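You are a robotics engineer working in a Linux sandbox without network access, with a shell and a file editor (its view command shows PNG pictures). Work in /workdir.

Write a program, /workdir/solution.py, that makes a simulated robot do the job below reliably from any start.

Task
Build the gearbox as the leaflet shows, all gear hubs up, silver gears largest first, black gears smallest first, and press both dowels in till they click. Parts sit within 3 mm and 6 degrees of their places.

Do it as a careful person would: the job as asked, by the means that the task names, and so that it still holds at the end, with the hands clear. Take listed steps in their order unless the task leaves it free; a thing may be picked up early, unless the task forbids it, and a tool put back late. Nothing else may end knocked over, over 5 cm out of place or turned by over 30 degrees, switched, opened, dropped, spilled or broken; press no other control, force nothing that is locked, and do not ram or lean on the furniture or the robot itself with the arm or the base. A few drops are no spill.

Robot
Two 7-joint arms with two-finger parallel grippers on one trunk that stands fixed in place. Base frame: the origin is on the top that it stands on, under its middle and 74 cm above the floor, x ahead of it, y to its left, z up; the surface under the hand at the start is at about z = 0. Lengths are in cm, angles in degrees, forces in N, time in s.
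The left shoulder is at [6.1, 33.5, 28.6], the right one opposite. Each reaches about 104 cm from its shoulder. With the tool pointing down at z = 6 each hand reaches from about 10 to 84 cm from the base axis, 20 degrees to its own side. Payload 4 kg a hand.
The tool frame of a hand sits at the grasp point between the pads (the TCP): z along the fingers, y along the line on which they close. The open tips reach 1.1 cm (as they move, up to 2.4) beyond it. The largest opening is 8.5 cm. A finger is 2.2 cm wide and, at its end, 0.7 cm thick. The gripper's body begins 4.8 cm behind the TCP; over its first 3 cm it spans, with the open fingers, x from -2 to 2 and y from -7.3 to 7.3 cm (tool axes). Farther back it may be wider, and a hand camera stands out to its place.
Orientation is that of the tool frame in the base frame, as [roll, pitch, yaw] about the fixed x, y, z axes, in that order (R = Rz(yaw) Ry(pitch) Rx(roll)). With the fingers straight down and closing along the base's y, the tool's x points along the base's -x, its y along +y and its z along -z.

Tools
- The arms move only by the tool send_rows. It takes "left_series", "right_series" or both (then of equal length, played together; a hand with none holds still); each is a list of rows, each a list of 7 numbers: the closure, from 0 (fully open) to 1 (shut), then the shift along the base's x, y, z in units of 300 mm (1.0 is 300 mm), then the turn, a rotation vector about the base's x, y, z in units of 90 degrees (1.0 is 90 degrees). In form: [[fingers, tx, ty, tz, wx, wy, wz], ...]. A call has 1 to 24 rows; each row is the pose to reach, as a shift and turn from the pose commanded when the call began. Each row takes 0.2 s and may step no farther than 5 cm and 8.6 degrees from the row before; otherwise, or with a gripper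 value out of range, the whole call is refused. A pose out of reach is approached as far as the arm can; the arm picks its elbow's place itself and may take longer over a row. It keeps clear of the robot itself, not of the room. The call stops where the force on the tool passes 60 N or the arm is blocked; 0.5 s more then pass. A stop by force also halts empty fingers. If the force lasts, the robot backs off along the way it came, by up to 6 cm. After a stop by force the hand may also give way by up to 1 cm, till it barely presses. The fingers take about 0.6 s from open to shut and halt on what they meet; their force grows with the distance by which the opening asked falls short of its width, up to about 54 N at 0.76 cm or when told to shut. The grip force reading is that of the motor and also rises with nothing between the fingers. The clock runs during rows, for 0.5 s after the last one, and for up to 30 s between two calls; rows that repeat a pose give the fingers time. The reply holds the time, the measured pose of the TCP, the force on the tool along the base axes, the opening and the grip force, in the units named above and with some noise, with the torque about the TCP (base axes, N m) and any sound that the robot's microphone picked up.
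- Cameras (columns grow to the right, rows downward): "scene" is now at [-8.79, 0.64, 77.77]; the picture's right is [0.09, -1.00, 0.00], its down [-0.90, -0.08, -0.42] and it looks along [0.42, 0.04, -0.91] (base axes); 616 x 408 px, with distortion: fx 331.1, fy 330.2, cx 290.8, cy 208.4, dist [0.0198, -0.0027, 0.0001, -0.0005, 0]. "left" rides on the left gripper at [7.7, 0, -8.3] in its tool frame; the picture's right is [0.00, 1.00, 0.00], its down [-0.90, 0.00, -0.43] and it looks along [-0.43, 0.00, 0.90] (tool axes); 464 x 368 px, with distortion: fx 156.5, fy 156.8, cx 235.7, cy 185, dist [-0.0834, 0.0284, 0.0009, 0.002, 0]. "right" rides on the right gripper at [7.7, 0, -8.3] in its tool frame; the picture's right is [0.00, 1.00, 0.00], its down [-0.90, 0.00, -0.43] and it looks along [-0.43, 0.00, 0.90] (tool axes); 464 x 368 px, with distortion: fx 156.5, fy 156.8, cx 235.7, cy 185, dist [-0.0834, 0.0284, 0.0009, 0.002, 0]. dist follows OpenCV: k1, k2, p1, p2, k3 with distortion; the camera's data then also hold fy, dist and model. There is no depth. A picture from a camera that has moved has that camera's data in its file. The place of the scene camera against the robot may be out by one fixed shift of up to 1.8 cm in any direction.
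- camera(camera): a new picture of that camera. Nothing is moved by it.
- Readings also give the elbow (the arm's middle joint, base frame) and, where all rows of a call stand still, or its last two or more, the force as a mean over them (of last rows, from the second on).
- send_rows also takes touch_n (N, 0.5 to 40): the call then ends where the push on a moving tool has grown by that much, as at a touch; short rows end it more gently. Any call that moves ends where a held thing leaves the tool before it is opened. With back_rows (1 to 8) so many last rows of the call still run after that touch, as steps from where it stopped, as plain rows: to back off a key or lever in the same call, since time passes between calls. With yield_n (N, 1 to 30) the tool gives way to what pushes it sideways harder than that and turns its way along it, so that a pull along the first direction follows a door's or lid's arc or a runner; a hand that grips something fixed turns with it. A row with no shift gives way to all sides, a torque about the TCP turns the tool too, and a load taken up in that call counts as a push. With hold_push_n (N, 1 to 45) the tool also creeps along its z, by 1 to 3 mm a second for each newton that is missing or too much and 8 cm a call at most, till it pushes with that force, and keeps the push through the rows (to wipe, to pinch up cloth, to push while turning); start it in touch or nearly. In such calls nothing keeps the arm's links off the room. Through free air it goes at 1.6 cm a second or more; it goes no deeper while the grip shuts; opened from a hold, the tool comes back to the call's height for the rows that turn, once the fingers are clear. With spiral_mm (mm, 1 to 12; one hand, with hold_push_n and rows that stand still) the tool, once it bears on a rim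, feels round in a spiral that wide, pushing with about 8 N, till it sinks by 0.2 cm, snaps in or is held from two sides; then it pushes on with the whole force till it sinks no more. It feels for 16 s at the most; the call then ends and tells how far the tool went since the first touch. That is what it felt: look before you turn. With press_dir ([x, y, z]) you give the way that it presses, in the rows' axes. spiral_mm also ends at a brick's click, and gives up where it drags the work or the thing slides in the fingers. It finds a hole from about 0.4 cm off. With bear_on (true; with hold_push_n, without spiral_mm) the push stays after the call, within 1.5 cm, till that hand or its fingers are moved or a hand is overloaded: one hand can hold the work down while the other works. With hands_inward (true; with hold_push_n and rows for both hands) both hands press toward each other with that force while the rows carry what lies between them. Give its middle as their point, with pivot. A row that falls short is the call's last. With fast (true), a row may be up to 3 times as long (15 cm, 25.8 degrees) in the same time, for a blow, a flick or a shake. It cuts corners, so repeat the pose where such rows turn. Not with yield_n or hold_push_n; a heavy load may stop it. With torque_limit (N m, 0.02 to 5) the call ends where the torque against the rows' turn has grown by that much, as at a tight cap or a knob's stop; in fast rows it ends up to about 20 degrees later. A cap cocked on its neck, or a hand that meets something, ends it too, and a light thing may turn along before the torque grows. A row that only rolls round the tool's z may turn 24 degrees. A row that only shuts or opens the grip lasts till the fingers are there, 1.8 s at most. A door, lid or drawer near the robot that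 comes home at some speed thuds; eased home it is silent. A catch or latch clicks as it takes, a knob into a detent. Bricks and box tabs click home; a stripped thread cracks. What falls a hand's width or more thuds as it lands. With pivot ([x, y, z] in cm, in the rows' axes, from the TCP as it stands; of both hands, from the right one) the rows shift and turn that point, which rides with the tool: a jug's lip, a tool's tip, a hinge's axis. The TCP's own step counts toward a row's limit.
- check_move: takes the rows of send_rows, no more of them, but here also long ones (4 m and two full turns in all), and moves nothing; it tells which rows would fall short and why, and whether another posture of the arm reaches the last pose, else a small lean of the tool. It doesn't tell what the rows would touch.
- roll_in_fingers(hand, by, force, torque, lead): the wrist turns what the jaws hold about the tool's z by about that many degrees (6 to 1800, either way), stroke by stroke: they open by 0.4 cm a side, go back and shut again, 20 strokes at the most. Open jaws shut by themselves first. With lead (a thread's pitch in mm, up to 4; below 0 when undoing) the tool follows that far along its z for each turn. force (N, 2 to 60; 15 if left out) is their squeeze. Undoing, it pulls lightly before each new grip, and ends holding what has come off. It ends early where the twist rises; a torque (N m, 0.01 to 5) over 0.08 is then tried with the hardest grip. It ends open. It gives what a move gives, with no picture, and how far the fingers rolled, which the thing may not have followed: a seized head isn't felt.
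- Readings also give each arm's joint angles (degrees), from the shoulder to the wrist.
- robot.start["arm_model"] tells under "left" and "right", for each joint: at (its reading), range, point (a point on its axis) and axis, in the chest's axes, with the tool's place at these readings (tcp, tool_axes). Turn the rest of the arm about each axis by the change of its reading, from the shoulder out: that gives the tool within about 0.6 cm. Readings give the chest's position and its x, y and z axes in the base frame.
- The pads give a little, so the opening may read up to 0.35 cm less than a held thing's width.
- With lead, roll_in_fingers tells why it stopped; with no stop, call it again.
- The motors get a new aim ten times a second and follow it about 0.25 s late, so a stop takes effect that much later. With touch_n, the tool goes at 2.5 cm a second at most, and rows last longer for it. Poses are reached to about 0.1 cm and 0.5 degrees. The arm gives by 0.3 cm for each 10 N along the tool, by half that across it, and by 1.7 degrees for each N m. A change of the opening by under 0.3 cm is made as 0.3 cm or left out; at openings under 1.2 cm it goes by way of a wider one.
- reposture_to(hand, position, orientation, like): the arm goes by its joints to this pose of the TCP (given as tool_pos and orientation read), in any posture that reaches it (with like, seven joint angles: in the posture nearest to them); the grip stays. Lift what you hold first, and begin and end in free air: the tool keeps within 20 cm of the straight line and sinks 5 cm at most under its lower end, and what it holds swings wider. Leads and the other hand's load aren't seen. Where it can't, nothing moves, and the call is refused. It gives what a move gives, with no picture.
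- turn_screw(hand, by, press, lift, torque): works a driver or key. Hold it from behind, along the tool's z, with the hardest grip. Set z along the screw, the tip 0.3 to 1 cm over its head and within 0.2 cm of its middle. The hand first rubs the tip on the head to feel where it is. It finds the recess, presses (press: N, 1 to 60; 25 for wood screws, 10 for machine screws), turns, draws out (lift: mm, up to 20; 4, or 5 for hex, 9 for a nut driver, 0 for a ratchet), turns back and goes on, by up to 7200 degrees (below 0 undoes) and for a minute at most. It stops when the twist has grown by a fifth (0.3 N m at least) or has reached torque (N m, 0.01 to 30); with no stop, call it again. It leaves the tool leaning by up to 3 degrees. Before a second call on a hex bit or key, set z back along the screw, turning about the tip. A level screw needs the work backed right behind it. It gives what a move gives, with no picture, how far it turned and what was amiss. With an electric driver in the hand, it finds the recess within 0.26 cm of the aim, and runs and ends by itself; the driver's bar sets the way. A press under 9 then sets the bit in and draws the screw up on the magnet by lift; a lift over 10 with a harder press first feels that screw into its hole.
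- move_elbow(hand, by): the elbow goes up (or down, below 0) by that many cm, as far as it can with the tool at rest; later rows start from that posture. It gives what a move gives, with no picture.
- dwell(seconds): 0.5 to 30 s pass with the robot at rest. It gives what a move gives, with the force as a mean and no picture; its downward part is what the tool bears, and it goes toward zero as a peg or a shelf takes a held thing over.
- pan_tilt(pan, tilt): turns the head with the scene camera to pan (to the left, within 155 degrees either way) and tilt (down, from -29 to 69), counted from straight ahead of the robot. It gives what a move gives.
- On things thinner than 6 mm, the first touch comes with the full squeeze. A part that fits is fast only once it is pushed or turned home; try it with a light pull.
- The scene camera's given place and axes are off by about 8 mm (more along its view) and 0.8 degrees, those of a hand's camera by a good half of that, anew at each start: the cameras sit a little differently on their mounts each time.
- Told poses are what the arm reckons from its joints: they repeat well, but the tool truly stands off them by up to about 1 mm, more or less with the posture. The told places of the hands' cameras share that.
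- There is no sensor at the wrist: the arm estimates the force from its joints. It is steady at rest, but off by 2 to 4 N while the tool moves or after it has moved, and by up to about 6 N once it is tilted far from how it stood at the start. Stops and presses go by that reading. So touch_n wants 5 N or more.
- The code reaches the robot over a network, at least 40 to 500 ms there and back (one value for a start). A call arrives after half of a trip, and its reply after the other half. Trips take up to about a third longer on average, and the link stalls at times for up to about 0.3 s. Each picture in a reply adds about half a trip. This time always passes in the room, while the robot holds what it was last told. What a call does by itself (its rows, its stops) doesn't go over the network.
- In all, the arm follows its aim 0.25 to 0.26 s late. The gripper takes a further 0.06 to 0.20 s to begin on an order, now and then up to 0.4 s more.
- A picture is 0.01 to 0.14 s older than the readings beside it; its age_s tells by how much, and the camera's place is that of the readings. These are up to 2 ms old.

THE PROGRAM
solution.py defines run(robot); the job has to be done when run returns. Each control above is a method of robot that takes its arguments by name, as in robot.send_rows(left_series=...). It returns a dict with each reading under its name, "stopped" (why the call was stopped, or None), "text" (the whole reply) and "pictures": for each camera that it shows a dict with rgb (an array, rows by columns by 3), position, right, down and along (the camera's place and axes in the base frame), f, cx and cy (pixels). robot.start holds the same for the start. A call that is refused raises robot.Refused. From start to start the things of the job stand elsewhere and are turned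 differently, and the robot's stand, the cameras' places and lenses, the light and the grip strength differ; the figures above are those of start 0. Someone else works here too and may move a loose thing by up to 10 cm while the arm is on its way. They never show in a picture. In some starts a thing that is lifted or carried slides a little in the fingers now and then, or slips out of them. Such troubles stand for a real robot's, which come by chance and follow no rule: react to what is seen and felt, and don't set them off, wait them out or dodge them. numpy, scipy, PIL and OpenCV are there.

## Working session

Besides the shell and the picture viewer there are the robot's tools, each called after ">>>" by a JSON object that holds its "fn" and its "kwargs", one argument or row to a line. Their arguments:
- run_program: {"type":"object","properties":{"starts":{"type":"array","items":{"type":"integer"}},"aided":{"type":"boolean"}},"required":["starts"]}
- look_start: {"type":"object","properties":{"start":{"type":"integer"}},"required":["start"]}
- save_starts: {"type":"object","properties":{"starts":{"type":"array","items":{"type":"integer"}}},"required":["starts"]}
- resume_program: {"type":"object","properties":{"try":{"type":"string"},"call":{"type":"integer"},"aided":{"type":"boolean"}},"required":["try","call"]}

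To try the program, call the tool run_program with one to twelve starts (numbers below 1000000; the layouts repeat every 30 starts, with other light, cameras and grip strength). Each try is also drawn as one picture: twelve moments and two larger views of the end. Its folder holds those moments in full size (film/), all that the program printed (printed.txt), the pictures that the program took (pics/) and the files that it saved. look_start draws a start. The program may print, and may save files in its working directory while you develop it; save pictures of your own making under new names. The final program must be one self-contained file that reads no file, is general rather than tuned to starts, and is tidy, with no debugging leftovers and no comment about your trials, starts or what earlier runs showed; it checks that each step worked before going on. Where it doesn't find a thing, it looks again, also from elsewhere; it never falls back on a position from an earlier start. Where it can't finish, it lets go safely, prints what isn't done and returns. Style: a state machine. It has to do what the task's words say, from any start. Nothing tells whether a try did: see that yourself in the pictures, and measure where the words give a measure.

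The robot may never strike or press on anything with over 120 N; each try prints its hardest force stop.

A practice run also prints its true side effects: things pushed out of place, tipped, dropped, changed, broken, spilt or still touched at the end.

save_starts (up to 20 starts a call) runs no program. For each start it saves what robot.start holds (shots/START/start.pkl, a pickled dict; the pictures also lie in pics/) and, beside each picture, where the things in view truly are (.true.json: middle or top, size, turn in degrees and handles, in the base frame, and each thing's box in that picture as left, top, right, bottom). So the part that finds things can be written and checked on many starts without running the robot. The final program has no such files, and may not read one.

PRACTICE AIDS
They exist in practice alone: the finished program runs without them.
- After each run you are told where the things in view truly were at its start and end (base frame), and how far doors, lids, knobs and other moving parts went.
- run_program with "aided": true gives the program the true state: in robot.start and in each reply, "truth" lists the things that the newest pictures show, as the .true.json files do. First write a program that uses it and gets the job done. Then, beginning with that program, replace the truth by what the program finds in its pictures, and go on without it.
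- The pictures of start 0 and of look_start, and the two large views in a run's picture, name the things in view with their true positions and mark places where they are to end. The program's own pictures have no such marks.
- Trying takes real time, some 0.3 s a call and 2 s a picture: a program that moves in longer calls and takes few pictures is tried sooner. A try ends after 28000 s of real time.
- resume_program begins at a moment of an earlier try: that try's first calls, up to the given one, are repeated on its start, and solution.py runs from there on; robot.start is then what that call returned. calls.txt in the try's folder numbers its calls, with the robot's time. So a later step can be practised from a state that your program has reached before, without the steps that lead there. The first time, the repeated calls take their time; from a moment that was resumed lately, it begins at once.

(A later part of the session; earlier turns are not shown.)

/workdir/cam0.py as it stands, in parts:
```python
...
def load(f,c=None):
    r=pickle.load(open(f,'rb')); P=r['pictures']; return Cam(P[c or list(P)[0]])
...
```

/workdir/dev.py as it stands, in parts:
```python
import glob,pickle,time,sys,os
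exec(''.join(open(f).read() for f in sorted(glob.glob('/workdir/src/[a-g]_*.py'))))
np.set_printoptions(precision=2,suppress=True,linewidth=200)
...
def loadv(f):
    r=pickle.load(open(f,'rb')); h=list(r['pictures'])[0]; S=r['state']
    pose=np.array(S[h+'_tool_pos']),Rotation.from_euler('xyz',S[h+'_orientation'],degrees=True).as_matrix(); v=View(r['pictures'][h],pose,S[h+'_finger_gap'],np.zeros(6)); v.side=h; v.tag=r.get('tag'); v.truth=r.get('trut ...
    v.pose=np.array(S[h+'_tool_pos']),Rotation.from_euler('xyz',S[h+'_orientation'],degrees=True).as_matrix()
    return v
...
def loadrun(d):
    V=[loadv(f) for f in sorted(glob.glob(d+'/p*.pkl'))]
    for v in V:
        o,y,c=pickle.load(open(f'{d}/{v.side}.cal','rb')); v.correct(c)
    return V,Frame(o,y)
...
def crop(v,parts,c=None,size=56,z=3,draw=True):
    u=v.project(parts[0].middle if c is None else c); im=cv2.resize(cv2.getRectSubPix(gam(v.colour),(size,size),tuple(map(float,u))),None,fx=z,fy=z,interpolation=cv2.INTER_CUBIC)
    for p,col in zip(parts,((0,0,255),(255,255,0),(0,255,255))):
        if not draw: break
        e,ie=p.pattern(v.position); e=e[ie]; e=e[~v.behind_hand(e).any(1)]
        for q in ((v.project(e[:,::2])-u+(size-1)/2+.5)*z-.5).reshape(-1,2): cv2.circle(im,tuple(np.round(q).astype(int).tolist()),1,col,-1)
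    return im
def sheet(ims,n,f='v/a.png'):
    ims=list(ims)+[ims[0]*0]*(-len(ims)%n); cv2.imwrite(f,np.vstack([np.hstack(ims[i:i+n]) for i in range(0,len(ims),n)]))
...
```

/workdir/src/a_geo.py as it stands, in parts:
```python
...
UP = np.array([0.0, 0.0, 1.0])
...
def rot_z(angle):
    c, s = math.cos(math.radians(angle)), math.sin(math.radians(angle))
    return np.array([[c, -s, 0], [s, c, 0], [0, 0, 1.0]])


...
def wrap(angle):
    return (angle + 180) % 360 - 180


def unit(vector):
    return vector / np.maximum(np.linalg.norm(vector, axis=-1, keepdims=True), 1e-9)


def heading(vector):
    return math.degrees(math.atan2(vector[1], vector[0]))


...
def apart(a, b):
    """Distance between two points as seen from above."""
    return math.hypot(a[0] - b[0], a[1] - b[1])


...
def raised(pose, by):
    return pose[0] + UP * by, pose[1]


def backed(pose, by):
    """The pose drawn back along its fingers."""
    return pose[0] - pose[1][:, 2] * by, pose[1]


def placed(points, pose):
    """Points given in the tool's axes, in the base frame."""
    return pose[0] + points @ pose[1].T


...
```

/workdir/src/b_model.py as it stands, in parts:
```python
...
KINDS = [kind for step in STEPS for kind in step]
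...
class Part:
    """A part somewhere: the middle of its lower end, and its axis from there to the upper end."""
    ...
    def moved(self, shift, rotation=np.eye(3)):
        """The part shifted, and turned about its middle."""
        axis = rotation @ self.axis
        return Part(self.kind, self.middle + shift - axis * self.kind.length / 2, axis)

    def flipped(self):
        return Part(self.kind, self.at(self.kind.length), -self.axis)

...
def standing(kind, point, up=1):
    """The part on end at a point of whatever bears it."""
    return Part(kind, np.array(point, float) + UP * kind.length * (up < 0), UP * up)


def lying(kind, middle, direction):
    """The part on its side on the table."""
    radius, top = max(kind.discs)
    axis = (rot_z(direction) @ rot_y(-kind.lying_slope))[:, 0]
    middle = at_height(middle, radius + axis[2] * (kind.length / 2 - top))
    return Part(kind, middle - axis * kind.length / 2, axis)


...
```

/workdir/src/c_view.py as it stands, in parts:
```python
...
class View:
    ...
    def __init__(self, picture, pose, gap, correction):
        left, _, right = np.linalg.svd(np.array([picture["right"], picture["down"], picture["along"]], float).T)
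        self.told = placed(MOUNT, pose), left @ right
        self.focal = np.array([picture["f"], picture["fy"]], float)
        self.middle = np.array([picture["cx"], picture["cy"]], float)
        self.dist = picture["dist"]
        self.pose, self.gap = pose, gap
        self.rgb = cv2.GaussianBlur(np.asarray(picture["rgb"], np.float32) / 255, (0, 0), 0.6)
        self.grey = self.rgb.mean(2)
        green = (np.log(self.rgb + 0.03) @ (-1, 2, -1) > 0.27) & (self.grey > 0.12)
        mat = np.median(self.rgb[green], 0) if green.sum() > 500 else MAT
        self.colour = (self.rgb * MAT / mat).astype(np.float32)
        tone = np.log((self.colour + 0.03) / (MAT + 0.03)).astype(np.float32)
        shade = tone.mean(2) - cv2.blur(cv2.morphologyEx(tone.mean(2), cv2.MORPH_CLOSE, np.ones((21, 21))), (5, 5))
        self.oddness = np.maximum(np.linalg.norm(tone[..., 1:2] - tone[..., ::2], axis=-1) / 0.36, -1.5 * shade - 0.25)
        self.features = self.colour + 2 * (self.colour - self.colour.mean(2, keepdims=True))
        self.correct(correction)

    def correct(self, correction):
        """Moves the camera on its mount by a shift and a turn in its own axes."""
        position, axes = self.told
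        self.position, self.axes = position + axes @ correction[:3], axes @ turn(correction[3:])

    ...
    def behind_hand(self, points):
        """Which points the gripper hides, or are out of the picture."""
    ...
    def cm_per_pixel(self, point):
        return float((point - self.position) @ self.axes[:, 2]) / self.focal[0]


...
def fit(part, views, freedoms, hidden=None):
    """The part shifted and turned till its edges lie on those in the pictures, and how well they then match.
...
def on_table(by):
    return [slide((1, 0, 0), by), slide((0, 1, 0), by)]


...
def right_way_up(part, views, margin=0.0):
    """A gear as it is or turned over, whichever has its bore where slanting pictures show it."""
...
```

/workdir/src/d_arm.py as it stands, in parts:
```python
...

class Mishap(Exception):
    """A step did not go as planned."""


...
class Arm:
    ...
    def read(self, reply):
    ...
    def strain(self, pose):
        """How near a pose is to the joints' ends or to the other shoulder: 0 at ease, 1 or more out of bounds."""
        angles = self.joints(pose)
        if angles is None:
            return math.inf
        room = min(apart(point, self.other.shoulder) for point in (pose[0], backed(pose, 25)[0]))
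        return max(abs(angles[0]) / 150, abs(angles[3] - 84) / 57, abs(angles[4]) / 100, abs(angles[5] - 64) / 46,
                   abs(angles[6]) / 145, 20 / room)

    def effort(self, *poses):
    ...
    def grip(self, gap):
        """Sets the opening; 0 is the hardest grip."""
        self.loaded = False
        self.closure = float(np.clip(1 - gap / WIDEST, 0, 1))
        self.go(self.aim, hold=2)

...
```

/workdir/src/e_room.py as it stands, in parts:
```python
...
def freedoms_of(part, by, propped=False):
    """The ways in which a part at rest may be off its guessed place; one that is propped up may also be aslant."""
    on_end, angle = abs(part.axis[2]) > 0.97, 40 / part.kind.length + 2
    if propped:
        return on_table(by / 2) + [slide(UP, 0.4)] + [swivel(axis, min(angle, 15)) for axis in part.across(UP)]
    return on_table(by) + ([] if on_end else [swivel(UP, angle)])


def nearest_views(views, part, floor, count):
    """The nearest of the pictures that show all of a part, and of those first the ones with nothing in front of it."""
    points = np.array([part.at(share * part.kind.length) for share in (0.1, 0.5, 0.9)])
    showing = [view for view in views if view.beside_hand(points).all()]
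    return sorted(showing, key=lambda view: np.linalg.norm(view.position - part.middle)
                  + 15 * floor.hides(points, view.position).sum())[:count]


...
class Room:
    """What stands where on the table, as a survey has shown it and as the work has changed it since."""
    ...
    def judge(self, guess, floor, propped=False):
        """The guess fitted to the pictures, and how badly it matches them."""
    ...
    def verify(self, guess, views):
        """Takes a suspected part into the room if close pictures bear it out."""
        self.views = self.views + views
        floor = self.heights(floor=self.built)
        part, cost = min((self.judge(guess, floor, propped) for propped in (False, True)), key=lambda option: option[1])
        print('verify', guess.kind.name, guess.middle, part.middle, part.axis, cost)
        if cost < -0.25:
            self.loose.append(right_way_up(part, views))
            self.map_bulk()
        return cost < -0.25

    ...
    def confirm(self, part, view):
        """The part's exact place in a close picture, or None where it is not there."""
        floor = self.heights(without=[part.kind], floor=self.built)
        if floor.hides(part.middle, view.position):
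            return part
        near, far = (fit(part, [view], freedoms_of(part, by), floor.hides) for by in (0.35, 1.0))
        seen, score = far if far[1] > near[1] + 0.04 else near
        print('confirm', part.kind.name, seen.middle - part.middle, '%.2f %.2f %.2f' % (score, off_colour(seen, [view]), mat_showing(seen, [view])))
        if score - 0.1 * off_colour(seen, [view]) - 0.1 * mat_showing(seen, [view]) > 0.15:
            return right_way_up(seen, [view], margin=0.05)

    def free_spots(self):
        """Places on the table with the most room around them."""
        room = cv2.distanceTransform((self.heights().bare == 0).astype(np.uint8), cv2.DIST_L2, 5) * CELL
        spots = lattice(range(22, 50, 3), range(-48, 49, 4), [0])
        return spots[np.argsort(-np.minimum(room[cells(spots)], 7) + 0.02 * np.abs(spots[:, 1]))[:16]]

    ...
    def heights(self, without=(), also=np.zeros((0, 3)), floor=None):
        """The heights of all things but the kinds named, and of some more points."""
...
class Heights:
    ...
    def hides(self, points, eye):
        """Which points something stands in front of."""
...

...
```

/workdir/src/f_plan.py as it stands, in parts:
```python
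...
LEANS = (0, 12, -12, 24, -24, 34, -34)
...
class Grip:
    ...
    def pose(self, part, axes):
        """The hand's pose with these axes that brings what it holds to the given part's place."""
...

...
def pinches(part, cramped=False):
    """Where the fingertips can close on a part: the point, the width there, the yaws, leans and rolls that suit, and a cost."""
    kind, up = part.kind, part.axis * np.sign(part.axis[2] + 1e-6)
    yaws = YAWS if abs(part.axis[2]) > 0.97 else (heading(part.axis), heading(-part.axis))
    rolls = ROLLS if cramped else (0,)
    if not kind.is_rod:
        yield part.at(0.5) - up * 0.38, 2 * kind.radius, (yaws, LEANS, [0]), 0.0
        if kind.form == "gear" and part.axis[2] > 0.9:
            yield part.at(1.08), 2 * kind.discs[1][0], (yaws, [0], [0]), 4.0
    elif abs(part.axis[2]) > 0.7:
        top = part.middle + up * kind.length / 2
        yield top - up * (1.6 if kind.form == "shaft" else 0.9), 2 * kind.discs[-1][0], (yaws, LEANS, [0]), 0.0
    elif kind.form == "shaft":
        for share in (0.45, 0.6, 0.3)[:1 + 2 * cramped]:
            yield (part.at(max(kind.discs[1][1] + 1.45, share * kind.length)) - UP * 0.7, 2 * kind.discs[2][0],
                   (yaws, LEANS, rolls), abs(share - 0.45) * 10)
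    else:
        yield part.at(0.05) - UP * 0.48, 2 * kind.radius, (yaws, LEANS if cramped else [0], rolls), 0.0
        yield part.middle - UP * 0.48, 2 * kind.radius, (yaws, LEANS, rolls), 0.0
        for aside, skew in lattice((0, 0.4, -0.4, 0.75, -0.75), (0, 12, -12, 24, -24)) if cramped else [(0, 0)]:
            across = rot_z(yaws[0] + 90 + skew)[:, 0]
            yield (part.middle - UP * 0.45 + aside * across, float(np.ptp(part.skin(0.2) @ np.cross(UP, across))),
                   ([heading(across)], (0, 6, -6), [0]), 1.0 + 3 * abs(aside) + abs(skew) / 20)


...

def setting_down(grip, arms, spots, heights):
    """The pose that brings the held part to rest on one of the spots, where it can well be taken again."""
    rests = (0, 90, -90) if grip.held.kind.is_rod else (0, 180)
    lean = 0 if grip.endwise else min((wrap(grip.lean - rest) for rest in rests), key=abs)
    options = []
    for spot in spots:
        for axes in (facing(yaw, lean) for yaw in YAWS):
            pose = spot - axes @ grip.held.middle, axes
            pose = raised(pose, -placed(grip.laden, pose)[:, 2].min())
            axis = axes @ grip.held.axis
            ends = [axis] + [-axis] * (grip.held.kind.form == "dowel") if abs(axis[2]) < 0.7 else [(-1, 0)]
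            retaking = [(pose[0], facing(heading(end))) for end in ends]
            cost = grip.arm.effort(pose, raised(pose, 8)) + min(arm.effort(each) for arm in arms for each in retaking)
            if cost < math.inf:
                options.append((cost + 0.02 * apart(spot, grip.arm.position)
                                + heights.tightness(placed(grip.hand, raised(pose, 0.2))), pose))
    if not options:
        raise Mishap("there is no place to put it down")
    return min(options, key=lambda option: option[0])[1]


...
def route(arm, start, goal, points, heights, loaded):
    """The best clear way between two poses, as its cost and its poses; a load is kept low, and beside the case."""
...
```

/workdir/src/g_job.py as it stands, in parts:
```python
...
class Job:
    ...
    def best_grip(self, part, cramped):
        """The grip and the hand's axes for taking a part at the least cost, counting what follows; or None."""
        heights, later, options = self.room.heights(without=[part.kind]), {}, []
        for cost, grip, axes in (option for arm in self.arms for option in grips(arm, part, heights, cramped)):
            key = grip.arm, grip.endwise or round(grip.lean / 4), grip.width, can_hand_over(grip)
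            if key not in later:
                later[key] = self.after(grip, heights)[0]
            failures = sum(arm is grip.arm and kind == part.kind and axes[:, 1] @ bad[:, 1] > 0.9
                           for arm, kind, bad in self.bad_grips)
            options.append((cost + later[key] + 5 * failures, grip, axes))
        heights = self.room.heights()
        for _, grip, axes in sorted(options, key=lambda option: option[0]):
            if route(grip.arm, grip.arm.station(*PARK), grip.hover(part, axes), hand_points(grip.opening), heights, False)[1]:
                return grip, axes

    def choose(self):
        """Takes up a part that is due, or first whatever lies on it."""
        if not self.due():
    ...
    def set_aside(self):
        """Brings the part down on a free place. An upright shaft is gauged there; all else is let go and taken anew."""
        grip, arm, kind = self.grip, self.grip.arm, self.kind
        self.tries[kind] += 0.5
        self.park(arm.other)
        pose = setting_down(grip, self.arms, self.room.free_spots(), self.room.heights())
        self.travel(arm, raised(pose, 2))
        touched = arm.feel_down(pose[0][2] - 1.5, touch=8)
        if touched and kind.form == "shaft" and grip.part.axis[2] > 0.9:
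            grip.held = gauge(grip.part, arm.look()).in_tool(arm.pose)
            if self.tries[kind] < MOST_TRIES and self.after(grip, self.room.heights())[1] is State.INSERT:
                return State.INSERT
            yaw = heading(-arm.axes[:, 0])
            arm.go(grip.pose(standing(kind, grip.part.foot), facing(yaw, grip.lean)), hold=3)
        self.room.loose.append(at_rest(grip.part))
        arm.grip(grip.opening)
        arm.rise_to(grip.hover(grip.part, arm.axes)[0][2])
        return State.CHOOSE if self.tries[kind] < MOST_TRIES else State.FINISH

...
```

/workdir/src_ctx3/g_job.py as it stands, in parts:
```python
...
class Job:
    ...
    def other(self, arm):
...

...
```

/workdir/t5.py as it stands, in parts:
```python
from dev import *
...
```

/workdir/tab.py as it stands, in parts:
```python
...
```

View /workdir/runs/029_start148/film.png

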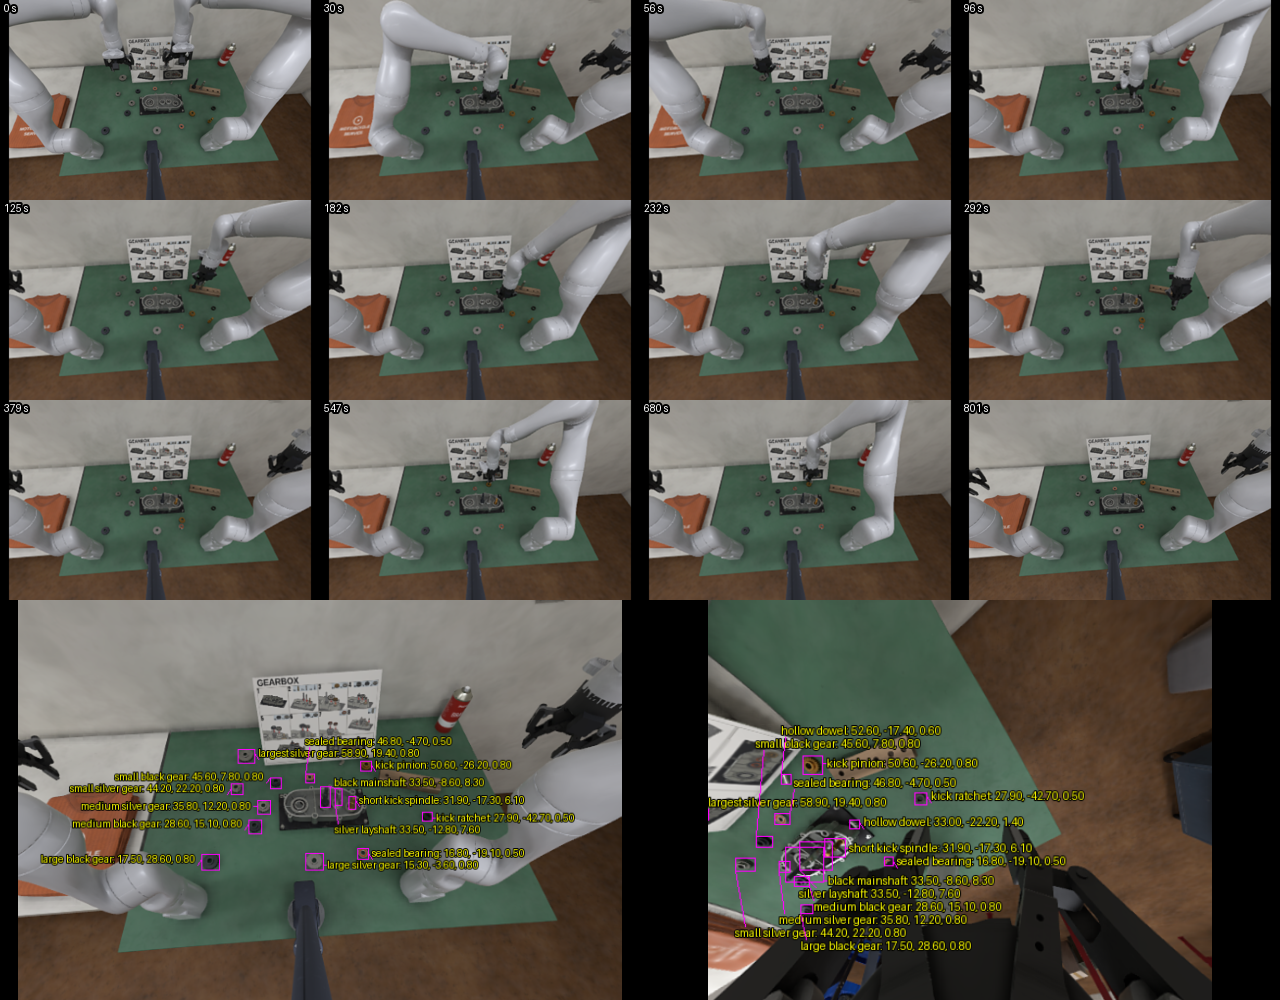

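```bash
cd /workdir; for d in 028_start115 028_start98; do grep -h "other arm\|itself\|out of reach" runs/$d/moves.txt | grep -v " move " | cut -c1-330 | head -4; done; grep -h "other arm\|itself" runs/0[0-2]*/moves.txt | grep -o "\['.*" | cut -c1-170 | sort | uniq -c | sort -rn | head; python - <<'E'
from dev import *
d='runs/029_start148'
for f in sorted(glob.glob(d+'/p*.pkl'))[-40:]:
    r=pickle.load(open(f,'rb'))
    if r['tag'] in('pick',): print(f[-8:],[ {k:v for k,v in t.items() if k not in('box',)} for t in r['truth'] if t['name']=='kick pinion'])
E
```

```text
77 176.0 search.look_around.travel [] l send  [12.6, -20.38, 16.31] [-180, 0, -165] F [0.6, 0.3, -0.8] gap 0.0  j [64, 43, -35, 79, 25, 66, 63] ['left hand out of reach, approached as far as the arm can: row 20 (row 20: the arm would meet the other arm; short by 0.7 cm and 0.0 degrees)']
125 290.1 search.look_around.travel [] l send  [12.68, -20.45, 16.65] [180, 0, -165] F [0.3, -0.2, -1.7] gap 0.0  j [75, 39, -14, 78, 10, 64, 74] ['left hand out of reach, approached as far as the arm can: row 20 (row 20: the arm would meet the other arm; short by 1.0 cm and 0.0 degrees)']
172 402.6 search.look_around.travel [] l send  [12.78, -20.4, 16.01] [-180, 0, -165] F [0.8, -1.2, 0.7] gap 0.0  j [75, 39, -14, 79, 10, 63, 75] ['left hand out of reach, approached as far as the arm can: row 21 (row 21: the arm would meet the other arm; short by 2.8 cm and 0.0 degrees)']
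219 514.7 search.look_around.travel [] l send  [12.63, -20.55, 16.95] [-180, 0, -165] F [0.9, -0.6, -0.9] gap 0.0  j [75, 39, -14, 78, 10, 64, 75] ['left hand out of reach, approached as far as the arm can: row 20 (row 20: the arm would meet the other arm; short by 1.2 cm and 0.0 degrees)']
88 185.9 hand_over.travel [short kick spindle] l send  [16.44, -22.28, 23.6] [-180, 0, -146] F [1.0, -0.5, -0.5] gap 3.21  j [69, 39, -20, 66, 13, 77, 58] ['left hand out of reach, approached as far as the arm can: row 19 (row 19: the arm would meet the other arm; short by 3.1 cm and 4.0 degrees)']
108 239.2 hand_over.travel [short kick spindle] l send  [17.54, -21.35, 20.38] [180, 0, -130] F [2.2, -0.9, 0.4] gap 3.21  j [69, 39, -17, 71, 11, 72, 44] ['left hand out of reach, approached as far as the arm can: row 19 (row 19: the arm would meet the other arm; short by 0.9 cm and 1.0 degrees)']
128 290.5 hand_over.travel [short kick spindle] l send  [17.47, -21.32, 20.29] [-180, 0, -130] F [2.2, -0.7, 1.0] gap 3.21  j [68, 40, -19, 71, 13, 71, 43] ['left hand out of reach, approached as far as the arm can: row 19 (row 19: the arm would meet the other arm; short by 0.9 cm and 1.0 degrees)']
148 343.0 hand_over.travel [short kick spindle] l send  [17.5, -21.43, 20.32] [-180, 0, -130] F [2.3, -1.2, 1.5] gap 3.21  j [67, 40, -21, 71, 14, 71, 42] ['left hand out of reach, approached as far as the arm can: row 19 (row 19: the arm would meet the other arm; short by 0.9 cm and 1.0 degrees)']
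      4 ['left hand out of reach, approached as far as the arm can: row 19 (row 19: the arm would meet the other arm; short by 0.9 cm and 1.0 degrees)']
      3 ['left hand out of reach, approached as far as the arm can: row 20 (row 20: the arm would meet the other arm; short by 1.0 cm and 0.0 degrees)']
      1 ['stops so far: 5, the hardest at 60 N', 'stopped in row 24 (right hand): the arm was blocked (hand on the other arm)']
      1 ['stops so far: 4, the hardest at 60 N', 'stopped in row 24 (right hand): the arm was blocked (hand on the other arm)']
      1 ['stops so far: 3, the hardest at 60 N', 'stopped in row 24 (right hand): the arm was blocked (hand on the other arm)']
      1 ['stops so far: 2, the hardest at 63 N', 'stopped in row 20 (left hand): the force on the tool passed its limit at 63 N (the readings are from after the stop) (hand on th
      1 ['stops so far: 2, the hardest at 60 N', 'stopped in row 24 (right hand): the arm was blocked (hand on the other arm)']
      1 ['stops so far: 1, the hardest at 63 N', 'stopped in row 19 (left hand): the force on the tool passed its limit at 63 N (the readings are from after the stop) (hand on th
      1 ['stops so far: 1, the hardest at 60 N', 'stopped in row 19 (left hand): the force on the tool passed its limit at 60 N (the readings are from after the stop) (hand on th
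      1 ['left hand out of reach, approached as far as the arm can: row 21 (row 21: the arm would meet the other arm; short by 2.8 cm and 0.0 degrees)']
p087.pkl [{'name': 'kick pinion', 'centre': [49.4, -15.2, 0.8], 'size': [3.7, 3.7, 1.6], 'yaw': -66.0, 'tilt': 180, 'foot_top_z': [0.0, 1.6]}]
p112.pkl []
```

```bash
cd /workdir; cat > m12.py <<'E'
from dev import *
d='runs/029_start143'; V,case=loadrun(d); k=KINDS[15]
L=[v for v in V if 'look_around' in v.tag and apart(v.pose[0],(29.8,-6.2))<1.5]
print(len(L),[v.file[-7:-4] for v in L], [t for t in L[0].truth if 'dowel' in t['name']], case)
ax=unit(np.array((.99,.13,0))); p=Part(k,np.array((29.81,-6.2,1.45))-ax*1.2,ax); ax=unit(np.array((.98,.19,0))); q=Part(k,np.array((29.63,-5.96,1.39))-ax*1.2,ax)
L=L[3:9]
sheet([crop(v,[p],size=64,z=4,draw=False) for v in L]+[crop(v,[p,q],size=64,z=4) for v in L],6)
E
python m12.py
```

```text
33 ['031', '032', '033', '074', '075', '076', '127', '128', '129', '148', '149', '150', '169', '170', '171', '191', '192', '193', '254', '255', '256', '276', '277', '278', '300', '301', '302', '324', '325', '326', '348', '349', '350'] [{'name': 'hollow dowel', 'centre': [29.8, -6.2, 1.4], 'size': [1.2, 1.2, 2.4], 'yaw': -95.0, 'tilt': 90, 'foot_top_z': [0.8, 2.0]}, {'name': 'hollow dowel', 'centre': [14.2, -26.6, 0.6], 'size': [1.2, 1.2, 2.4], 'yaw': 53.0, 'tilt': 90, 'foot_top_z': [0.0, 1.2]}] Frame(origin=array([28.47,  2.17,  0.  ]), yaw=np.float64(-0.08368688438167037))
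```

View /workdir/v/a.png

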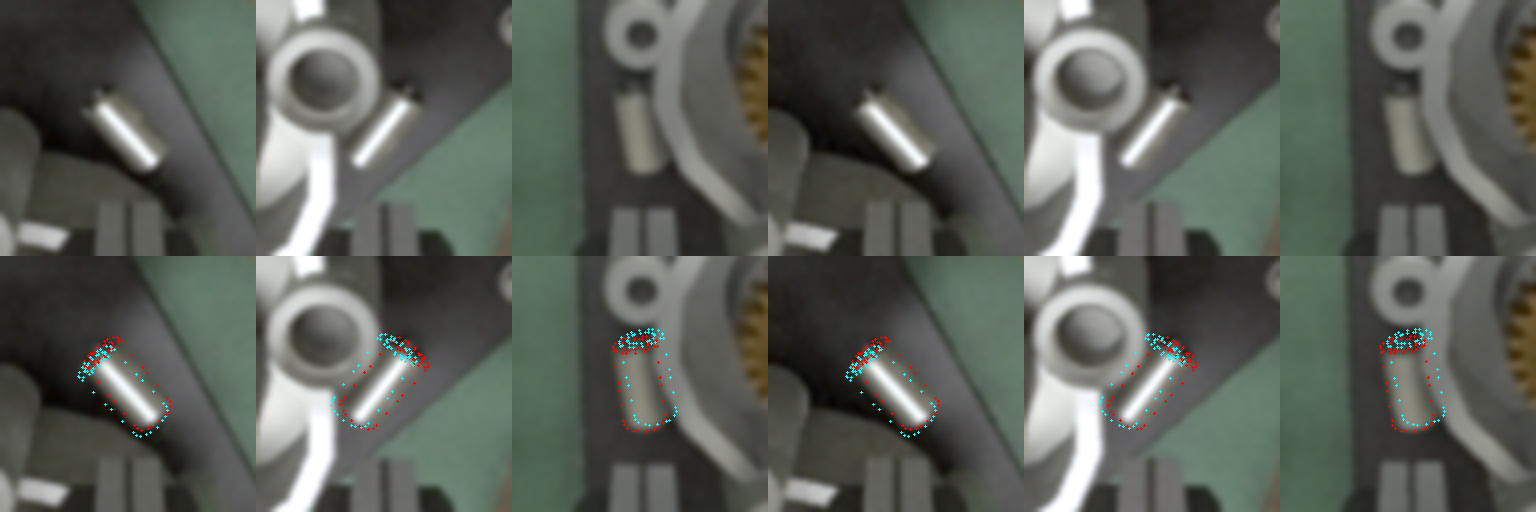

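```bash
cd /workdir; cat > m13.py <<'E'
from dev import *
k=KINDS[15]
def load(d):
    V,case=loadrun(d); S=[v for v in V if 'set_up' in v.tag]; room=Room(S,case,[]); return V,S,room
G=[]
if not os.path.exists('dow.pk'):
  for d in ['runs/029_start143','runs/029_start148','runs/029_start124','runs/028_start96','runs/026_start61','runs/026_start63']:
    V,S,room=load(d); floor=room.heights(floor=room.built); groups=[]; last=-9
    for v in V:
        n=int(v.file[-7:-4])
        if 'look_around' in v.tag or v.tag=='pick':
            T=[t for t in v.truth if 'dowel' in t['name'] and apart(t['centre'],v.pose[0])<3.5 and abs(t['tilt']-90)<5]
            if not T: continue
            if groups and 'look' in v.tag and groups[-1][0]=='look' and n==last+1 and len(groups[-1][2])<3 and groups[-1][1]==T[0]['centre']: groups[-1][2].append(v)
            else: groups.append(['look' if 'look' in v.tag else 'pick',T[0]['centre'],[v]])
            last=n
    seen=Counter()
    for tag,c,vs in groups:
        seen[tag,tuple(c)]+=1
        if seen[tag,tuple(c)]>3: continue
        c=np.array(c); near=nearest_views(S+vs,lying(k,c,0).moved(UP*(c[2]-.6)),floor,5)
        h=max(range(0,180,6),key=lambda a:fit(lying(k,c,a).moved(UP*(c[2]-.6)),near,on_table(.1),floor.hides)[1])
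        G.append((d[-7:],tag,c,h,[v.file for v in vs],[v.file for v in near]))
  pickle.dump(G,open('dow.pk','wb'))
G=pickle.load(open('dow.pk','rb'))
def feat(v,mode,c):
    col=v.colour
    if mode.startswith('clip'): col=np.minimum(col,float(mode[4:]))
    if mode=='log': col=.33*np.log(col+.03)
    if mode=='logc': col=.33*np.log(np.minimum(col,.55)+.03)
    if mode.startswith('open'):
        n=int(round(float(mode[4:])/v.cm_per_pixel(c)))//2*2+1; col=cv2.morphologyEx(col,cv2.MORPH_OPEN,cv2.getStructuringElement(cv2.MORPH_ELLIPSE,(n,n)))
    v.features=(col+2*(col-col.mean(2,keepdims=True))).astype(np.float32)
modes=sys.argv[1:]; print(modes); rooms={}; tot={m:[] for m in modes}
for d,tag,c,h,fs,near in G:
    D=os.path.dirname(fs[0]); vs=[loadv(f) for f in (fs if tag=='pick' else near[:3])]
    for v in vs: o,y,cc=pickle.load(open(f'{D}/{v.side}.cal','rb')); v.correct(cc)
    if D not in rooms: r=load(D)[2]; rooms[D]=r.heights(floor=r.built)
    row=''
    for m in modes:
        for v in vs: feat(v,m,c)
        g=lying(k,c+(.07,-.05,0),h+4).moved(UP*(c[2]-.6+.03*(c[2]>1))); p,s=fit(g,vs,freedoms_of(g,.8),rooms[D].hides); e=p.middle-c; ax=rot_z(h)[:,0]
        row+=' | %5.2f %5.2f %3.0f %.2f'%(e@ax,e@np.cross(UP,ax),wrap(heading(p.axis)-h),s); tot[m].append(np.hypot(*e[:2]))
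    print(d[-3:],tag,'%.1f'%c[2],row)
print({m:'%.3f'%np.sqrt(np.mean(np.square(v))) for m,v in tot.items()})
E
python m13.py cur clip0.5 log logc open0.6
```

```text
['cur', 'clip0.5', 'log', 'logc', 'open0.6']
143 look 1.4  | -0.09  0.33  -1 0.42 | -0.03  0.13  -1 0.40 | -0.01  0.14  -1 0.49 |  0.01  0.07  -6 0.50 | -0.00  0.13  -1 0.34
143 look 1.4  | -0.10  0.34  -2 0.41 | -0.04  0.12  -3 0.39 | -0.03  0.08  -2 0.49 | -0.03  0.10  -3 0.51 | -0.02  0.09  -4 0.35
143 look 1.4  | -0.14  0.32   4 0.40 | -0.02  0.10   3 0.38 | -0.00  0.14   6 0.49 |  0.00  0.12   6 0.50 | -0.04  0.10   2 0.35
143 look 0.6  | -0.01  0.10   2 0.33 |  0.03  0.04   1 0.36 | -0.02  0.06   2 0.37 |  0.00  0.03   1 0.38 |  0.04 -0.25   6 0.30
143 pick 0.6  | -0.09 -0.01   4 0.00 | -0.09 -0.01   4 0.00 | -0.09 -0.01   4 0.00 | -0.09 -0.01   4 0.00 | -0.09 -0.01   4 0.00
148 look 1.4  | -0.07 -0.27  -1 0.38 | -0.04 -0.05  -3 0.42 | -0.03 -0.00  -3 0.52 | -0.04 -0.02  -4 0.54 | -0.06 -0.06  -3 0.37
148 look 1.4  |  0.04  0.26   1 0.38 |  0.04  0.05   3 0.42 |  0.04  0.03   1 0.53 |  0.04  0.03   2 0.54 |  0.02  0.09   2 0.36
148 look 0.6  |  0.72  0.29  -1 0.28 |  0.08  0.15   4 0.29 |  0.69  0.23  -3 0.32 |  0.71  0.20  -2 0.31 |  0.76  0.25  -1 0.25
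148 look 1.4  |  0.07  0.22   3 0.39 |  0.07  0.04   5 0.42 |  0.05  0.01   1 0.52 |  0.05  0.00   3 0.54 |  0.04  0.05   0 0.37
148 pick 0.6  |  0.10 -0.12 -21 0.42 |  0.10 -0.12 -21 0.42 |  0.06 -0.05 -21 0.51 |  0.06 -0.05 -21 0.51 |  0.09 -0.07 -15 0.38
124 look 0.6  | -0.07  0.06  -0 0.37 | -0.06  0.07  -0 0.37 | -0.07  0.15   3 0.46 | -0.07  0.15   3 0.46 | -0.08  0.10  -2 0.33
124 pick 0.6  | -0.30 -0.05   8 0.34 | -0.30 -0.04   8 0.33 | -0.27 -0.04   8 0.40 | -0.27 -0.04   8 0.40 | -0.28 -0.02   6 0.30
124 pick 0.6  |  0.73 -0.10  -2 0.30 |  0.81 -0.04   3 0.46 |  0.73 -0.14   0 0.33 |  0.80 -0.11   1 0.44 |  0.81  0.03   3 0.39
124 pick 0.6  | -0.18  0.14   6 0.46 | -0.16  0.15   5 0.45 | -0.16  0.17   6 0.54 | -0.15  0.17   5 0.54 | -0.16  0.14   4 0.38
124 pick 0.6  |  0.03 -0.19  17 0.37 |  0.05 -0.10  18 0.37 |  0.07 -0.14  19 0.43 |  0.05 -0.10  18 0.43 |  0.06 -0.09  17 0.33
t96 pick 0.6  | -0.02  0.05  -0 0.41 | -0.02  0.12  -2 0.38 | -0.02  0.05   1 0.40 | -0.02  0.09  -1 0.39 | -0.02  0.14  -2 0.30
t96 pick 0.6  | -1.07 -0.28  -8 0.46 | -0.67 -0.61  30 0.35 | -0.62 -0.54  29 0.27 | -0.67 -0.61  30 0.33 | -0.97 -0.06  30 0.26
t96 look 0.6  |  0.34 -1.39   4 0.04 |  0.34 -1.39   4 0.04 |  0.33 -1.39   4 0.03 |  0.33 -1.39   4 0.03 |  0.50 -1.37 -10 0.03
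t96 pick 0.6  |  0.08 -0.04 -17 0.36 |  0.08 -0.05 -18 0.36 |  0.08 -0.05 -18 0.44 |  0.08 -0.05 -18 0.44 |  0.08 -0.05 -17 0.34
t61 pick 0.6  |  0.03 -0.11   7 0.32 |  0.04 -0.11   8 0.32 |  0.03 -0.10   8 0.40 |  0.03 -0.10   8 0.40 |  0.03 -0.08   9 0.28
t61 pick 0.6  |  0.03 -0.08  -2 0.37 |  0.03 -0.08  -2 0.37 |  0.03 -0.06  -1 0.45 |  0.03 -0.06  -1 0.45 |  0.04 -0.06  -3 0.33
t63 pick 0.6  |  0.01  0.21   8 0.38 |  0.01  0.10   8 0.40 |  0.03  0.10   6 0.47 |  0.01  0.06   8 0.49 | -0.00  0.06   7 0.36
t63 pick 0.6  |  0.04 -0.04  -7 0.41 |  0.05 -0.02  -6 0.40 |  0.05 -0.02  -6 0.52 |  0.05 -0.02  -6 0.52 |  0.05 -0.01  -5 0.36
{'cur': '0.480', 'clip0.5': '0.410', 'log': '0.423', 'logc': '0.434', 'open0.6': '0.453'}
```

```bash
cd /workdir; cat > m14.py <<'E'
import sys; sys.argv=sys.argv[:1]
src=open('m13.py').read().split("modes=sys.argv")[0]; exec(src)
ims=[];b=[]
for i in (7,11,12,13,16):
    d,tag,c,h,fs,near=G[i]; D=os.path.dirname(fs[0]); vs=[loadv(f) for f in (fs if tag=='pick' else near[:3])]
    for v in vs: o,y,cc=pickle.load(open(f'{D}/{v.side}.cal','rb')); v.correct(cc); feat(v,'clip0.5',c)
    g=lying(k,c,h); p,s=fit(g,vs,freedoms_of(g,.8)); print(i,c,p.middle,[x.file[-7:] for x in vs])
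    for v in vs[:2]: ims.append(crop(v,[g],size=64,z=4,draw=False)); b.append(crop(v,[g,p],size=64,z=4))
sheet(ims+b,len(ims))
E
python m14.py
```

```text
7 [ 51.9 -17.6   0.6] [ 51.78 -17.71   0.6 ] ['081.pkl', '004.pkl', '019.pkl']
11 [ 21.2 -34.3   0.6] [ 20.91 -34.34   0.6 ] ['081.pkl']
12 [46.6 12.1  0.6] [47.41 12.2   0.6 ] ['082.pkl']
13 [ 44.9 -33.    0.6] [ 44.71 -33.11   0.6 ] ['086.pkl']
16 [31.  24.1  0.6] [31.55 23.39  0.6 ] ['089.pkl']
```

View /workdir/v/a.png

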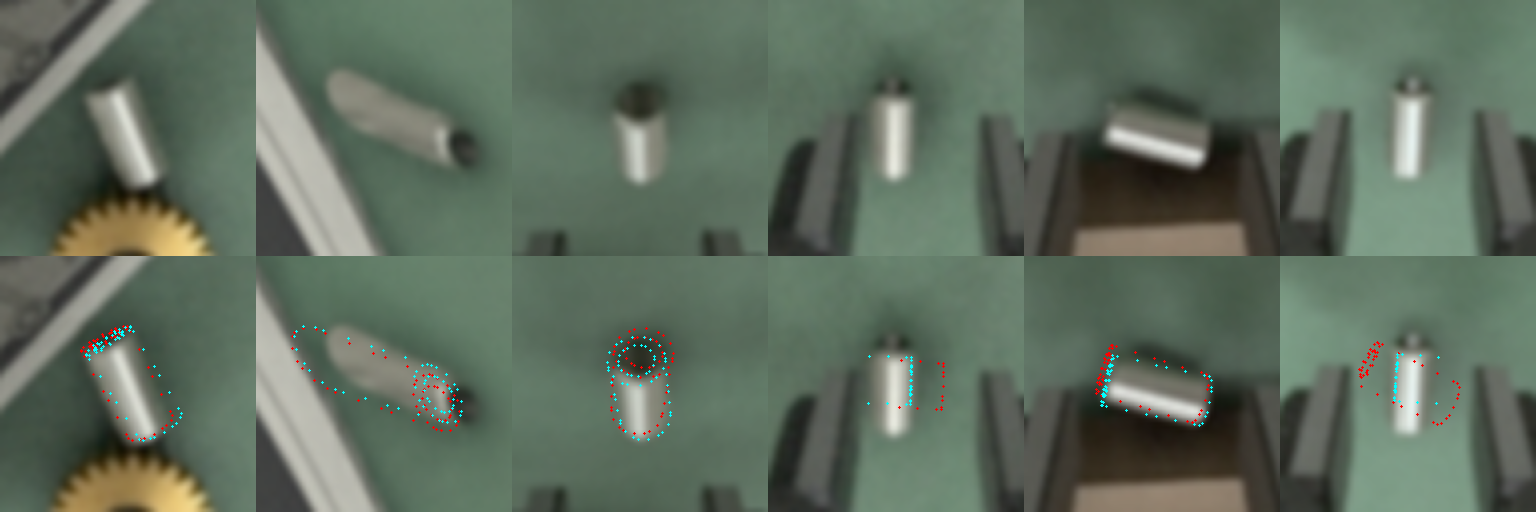

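```bash
cd /workdir; ls runs | tr '\n' ' '; python - <<'E'
def sub(f,a,b):
    s=open(f).read(); assert s.count(a)==1,(f,a,s.count(a)); open(f,'w').write(s.replace(a,b))
sub('src/c_view.py','''        self.features = self.colour + 2 * (self.colour - self.colour.mean(2, keepdims=True))
''','''        dulled = self.colour / np.maximum(self.colour.mean(2, keepdims=True) / GLINT, 1)
        self.features = dulled + 2 * (dulled - dulled.mean(2, keepdims=True))
''')
sub('src/c_view.py','''MOUNT =''','''GLINT = 0.5                             # what is brighter than this is a highlight, and has no edges of its own
MOUNT =''')
E
echo; (python t5.py runs/021_start6[0-5] runs/027* > a.txt &  python t5.py runs/021_start6[6-9] runs/021_start7* runs/025* > b.txt; wait); cat a.txt b.txt
```

```text
002_start1 004_start0 005_start0 006_start0 007_start0 008_start0 009_start0 010_start0 011_start1 011_start11 011_start12 011_start16 011_start17 011_start18 011_start2 011_start3 011_start5 011_start6 011_start7 011_start9 012_start0 013_start0 014_start0 015_start0 016_start0 017_start0 018_start0 019_start0 020_start36 020_start37 020_start38 020_start40 020_start48 020_start52 021_start60 021_start61 021_start62 021_start63 021_start64 021_start65 021_start66 021_start67 021_start68 021_start69 021_start70 021_start71 022_start60 022_start61 023_start60 023_start61 024_start61 025_start75 025_start78 025_start83 025_start85 025_start86 025_start88 025_start89 026_start61 026_start63 027_start113 027_start115 027_start118 027_start119 027_start96 028_start115 028_start96 028_start98 029_start124 029_start143 029_start148 
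start60 27s []
start61 17s []
start62 22s ['FALSE sealed bearing [ 11.01 -43.45   0.5 ]']
start63 21s []
start64 21s []
start65 20s []
tart113 25s ['MISS hollow dowel [29.8, -6.2, 1.4]']
tart115 25s ['MISS hollow dowel [12.6, -20.5, 1.6]']
tart118 22s ['MISS hollow dowel [33.0, -22.2, 1.4]']
tart119 18s ['MISS hollow dowel [34.8, -11.9, 1.4]']
start96 20s ['MISS hollow dowel [28.9, -11.9, 1.7]']
start66 21s ['MISS hollow dowel [28.9, -11.9, 1.7]']
start67 16s ['MISS short kick spindle [28.5, -21.0, 4.6]']
start68 22s []
start69 22s []
start70 23s []
start71 24s []
start75 22s ['MISS hollow dowel [24.0, -28.0, 1.6]']
start78 21s []
start83 18s ['MISS hollow dowel [29.8, -6.2, 1.4]']
start85 17s ['MISS hollow dowel [12.6, -20.5, 1.6]']
start86 16s ['MISS short kick spindle [37.8, -9.8, 4.6]']
start88 21s ['MISS hollow dowel [33.0, -22.2, 1.4]']
start89 14s ['MISS hollow dowel [34.8, -11.9, 1.4]', 'FALSE hollow dowel [49.57 31.7   0.6 ]']
```

```bash
cd /workdir; cat > ed.py <<'E'
def sub(f,a,b):
    f='/workdir/src/'+{x[0]:x for x in('a_geo','b_model','c_view','d_arm','e_room','f_plan','g_job')}[f]+'.py'
    s=open(f).read(); assert s.count(a)==1,(f,a,s.count(a)); open(f,'w').write(s.replace(a,b))
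E
python - <<'E'
from ed import sub
sub('d','''        room = min(apart(point, self.other.shoulder) for point in (pose[0], backed(pose, 25)[0]))
        return max(abs(angles[0]) / 150, abs(angles[3] - 84) / 57, abs(angles[4]) / 100, abs(angles[5] - 64) / 46,
                   abs(angles[6]) / 145, 20 / room)
''','''        nearness = max(room / apart(placed(np.array(point), pose), self.other.shoulder) for point, room in KEEP_OFF)
        return max(abs(angles[0]) / 150, abs(angles[3] - 84) / 57, abs(angles[4]) / 100, abs(angles[5] - 64) / 46,
                   abs(angles[6]) / 145, nearness)
''')
sub('d','''class Mishap(Exception):''','''# Points of a hand, and how far each has to stay from the other arm's upright base.
KEEP_OFF = [((0, 0, 0), 9.0), ((0, 0, -9), 14.0), ((7, 0, -13), 14.0), ((0, 0, -30), 18.0)]


class Mishap(Exception):''')
sub('f','''                   ([heading(across)], (0, 6, -6), [0]), 1.0 + 3 * abs(aside) + abs(skew) / 20)''',
'''                   ([heading(across)], (0, 6, -6) if aside else LEANS, [0]), 1.0 + 3 * abs(aside) + abs(skew) / 20)''')
sub('f','''def setting_down(grip, arms, spots, heights):
    """The pose that brings the held part to rest on one of the spots, where it can well be taken again."""''',
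'''def settings_down(grip, arms, spots, heights):
    """Poses that bring the held part to rest on one of the spots, first those from which it can best be taken again."""''')
sub('f','''    if not options:
        raise Mishap("there is no place to put it down")
    return min(options, key=lambda option: option[0])[1]
''','''    return [pose for cost, pose in sorted(options, key=lambda option: option[0]) if cost < math.inf]
''')
sub('g','''        pose = setting_down(grip, self.arms, self.room.free_spots(), self.room.heights())
''','''        heights = self.room.heights()
        for pose in settings_down(grip, self.arms, self.room.free_spots(), heights):
            if route(arm, arm.aim, raised(pose, 2), grip.laden, heights, True)[1]:
                break
        else:
            raise Mishap("there is no place to put it down")
''')
sub('e','''        part, cost = min((self.judge(guess, floor, propped) for propped in (False, True)), key=lambda option: option[1])
''','''        ways = [guess] + [guess.flipped()] * (guess.kind.form == "gear")
        judged = [(*self.judge(way, floor, propped), 0.06 * propped) for way in ways for propped in (False, True)]
        part, cost, _ = min(judged, key=lambda option: option[1] + option[2])
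''')
sub('e','''        if floor.hides(part.middle, view.position):
            return part
''','''        if floor.hides(part.middle, view.position) or view.behind_hand(part.middle):
            return part
''')
E
cat > m15.py <<'E'
from dev import *
d='runs/029_start148'; V,case=loadrun(d); k=KINDS[3]
n=lambda v:int(v.file[-7:-4])
L=[v for v in V if 'look_around' in v.tag and apart(v.pose[0],(49.4,-15.2))<1.5]; print([n(v) for v in L])
for grp in (L[:3],L[3:6]):
    S=[v for v in V if 'survey' in v.tag and n(grp[0])-22<n(v)<n(grp[0])]; room=Room(S,case,KINDS[:3]); room.views=S+grp; floor=room.heights(floor=room.built)
    g=standing(k,(49.43,-15.14,0))
    for w in(g,g.flipped()):
        for pr in(False,True): p,c=room.judge(w,floor,pr); print(w.axis[2],pr,p.middle,p.axis,'%.3f'%c, right_way_up(p,grp).axis[2])
E
python m15.py
```

```text
[81, 82, 83, 106, 107, 108]
1.0 False [ 49.35 -15.2    0.8 ] [0. 0. 1.] -0.487 -1.0
1.0 True [ 49.29 -15.22   0.95] [0.15 0.07 0.99] -0.547 -0.986110384553778
-1.0 False [ 49.35 -15.18   0.8 ] [ 0.  0. -1.] -0.512 -1.0
-1.0 True [ 49.18 -15.15   0.84] [-0.23 -0.   -0.97] -0.572 -0.974068462407519
1.0 False [ 49.61 -15.38   0.8 ] [0. 0. 1.] -0.468 -1.0
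1.0 True [ 49.5  -15.37   1.01] [0.17 0.02 0.99] -0.547 -0.9857583327847935
-1.0 False [ 49.59 -15.36   0.8 ] [ 0.  0. -1.] -0.510 -1.0
-1.0 True [ 49.41 -15.4    0.8 ] [-0.21 -0.03 -0.98] -0.573 -0.9770813410201236
```

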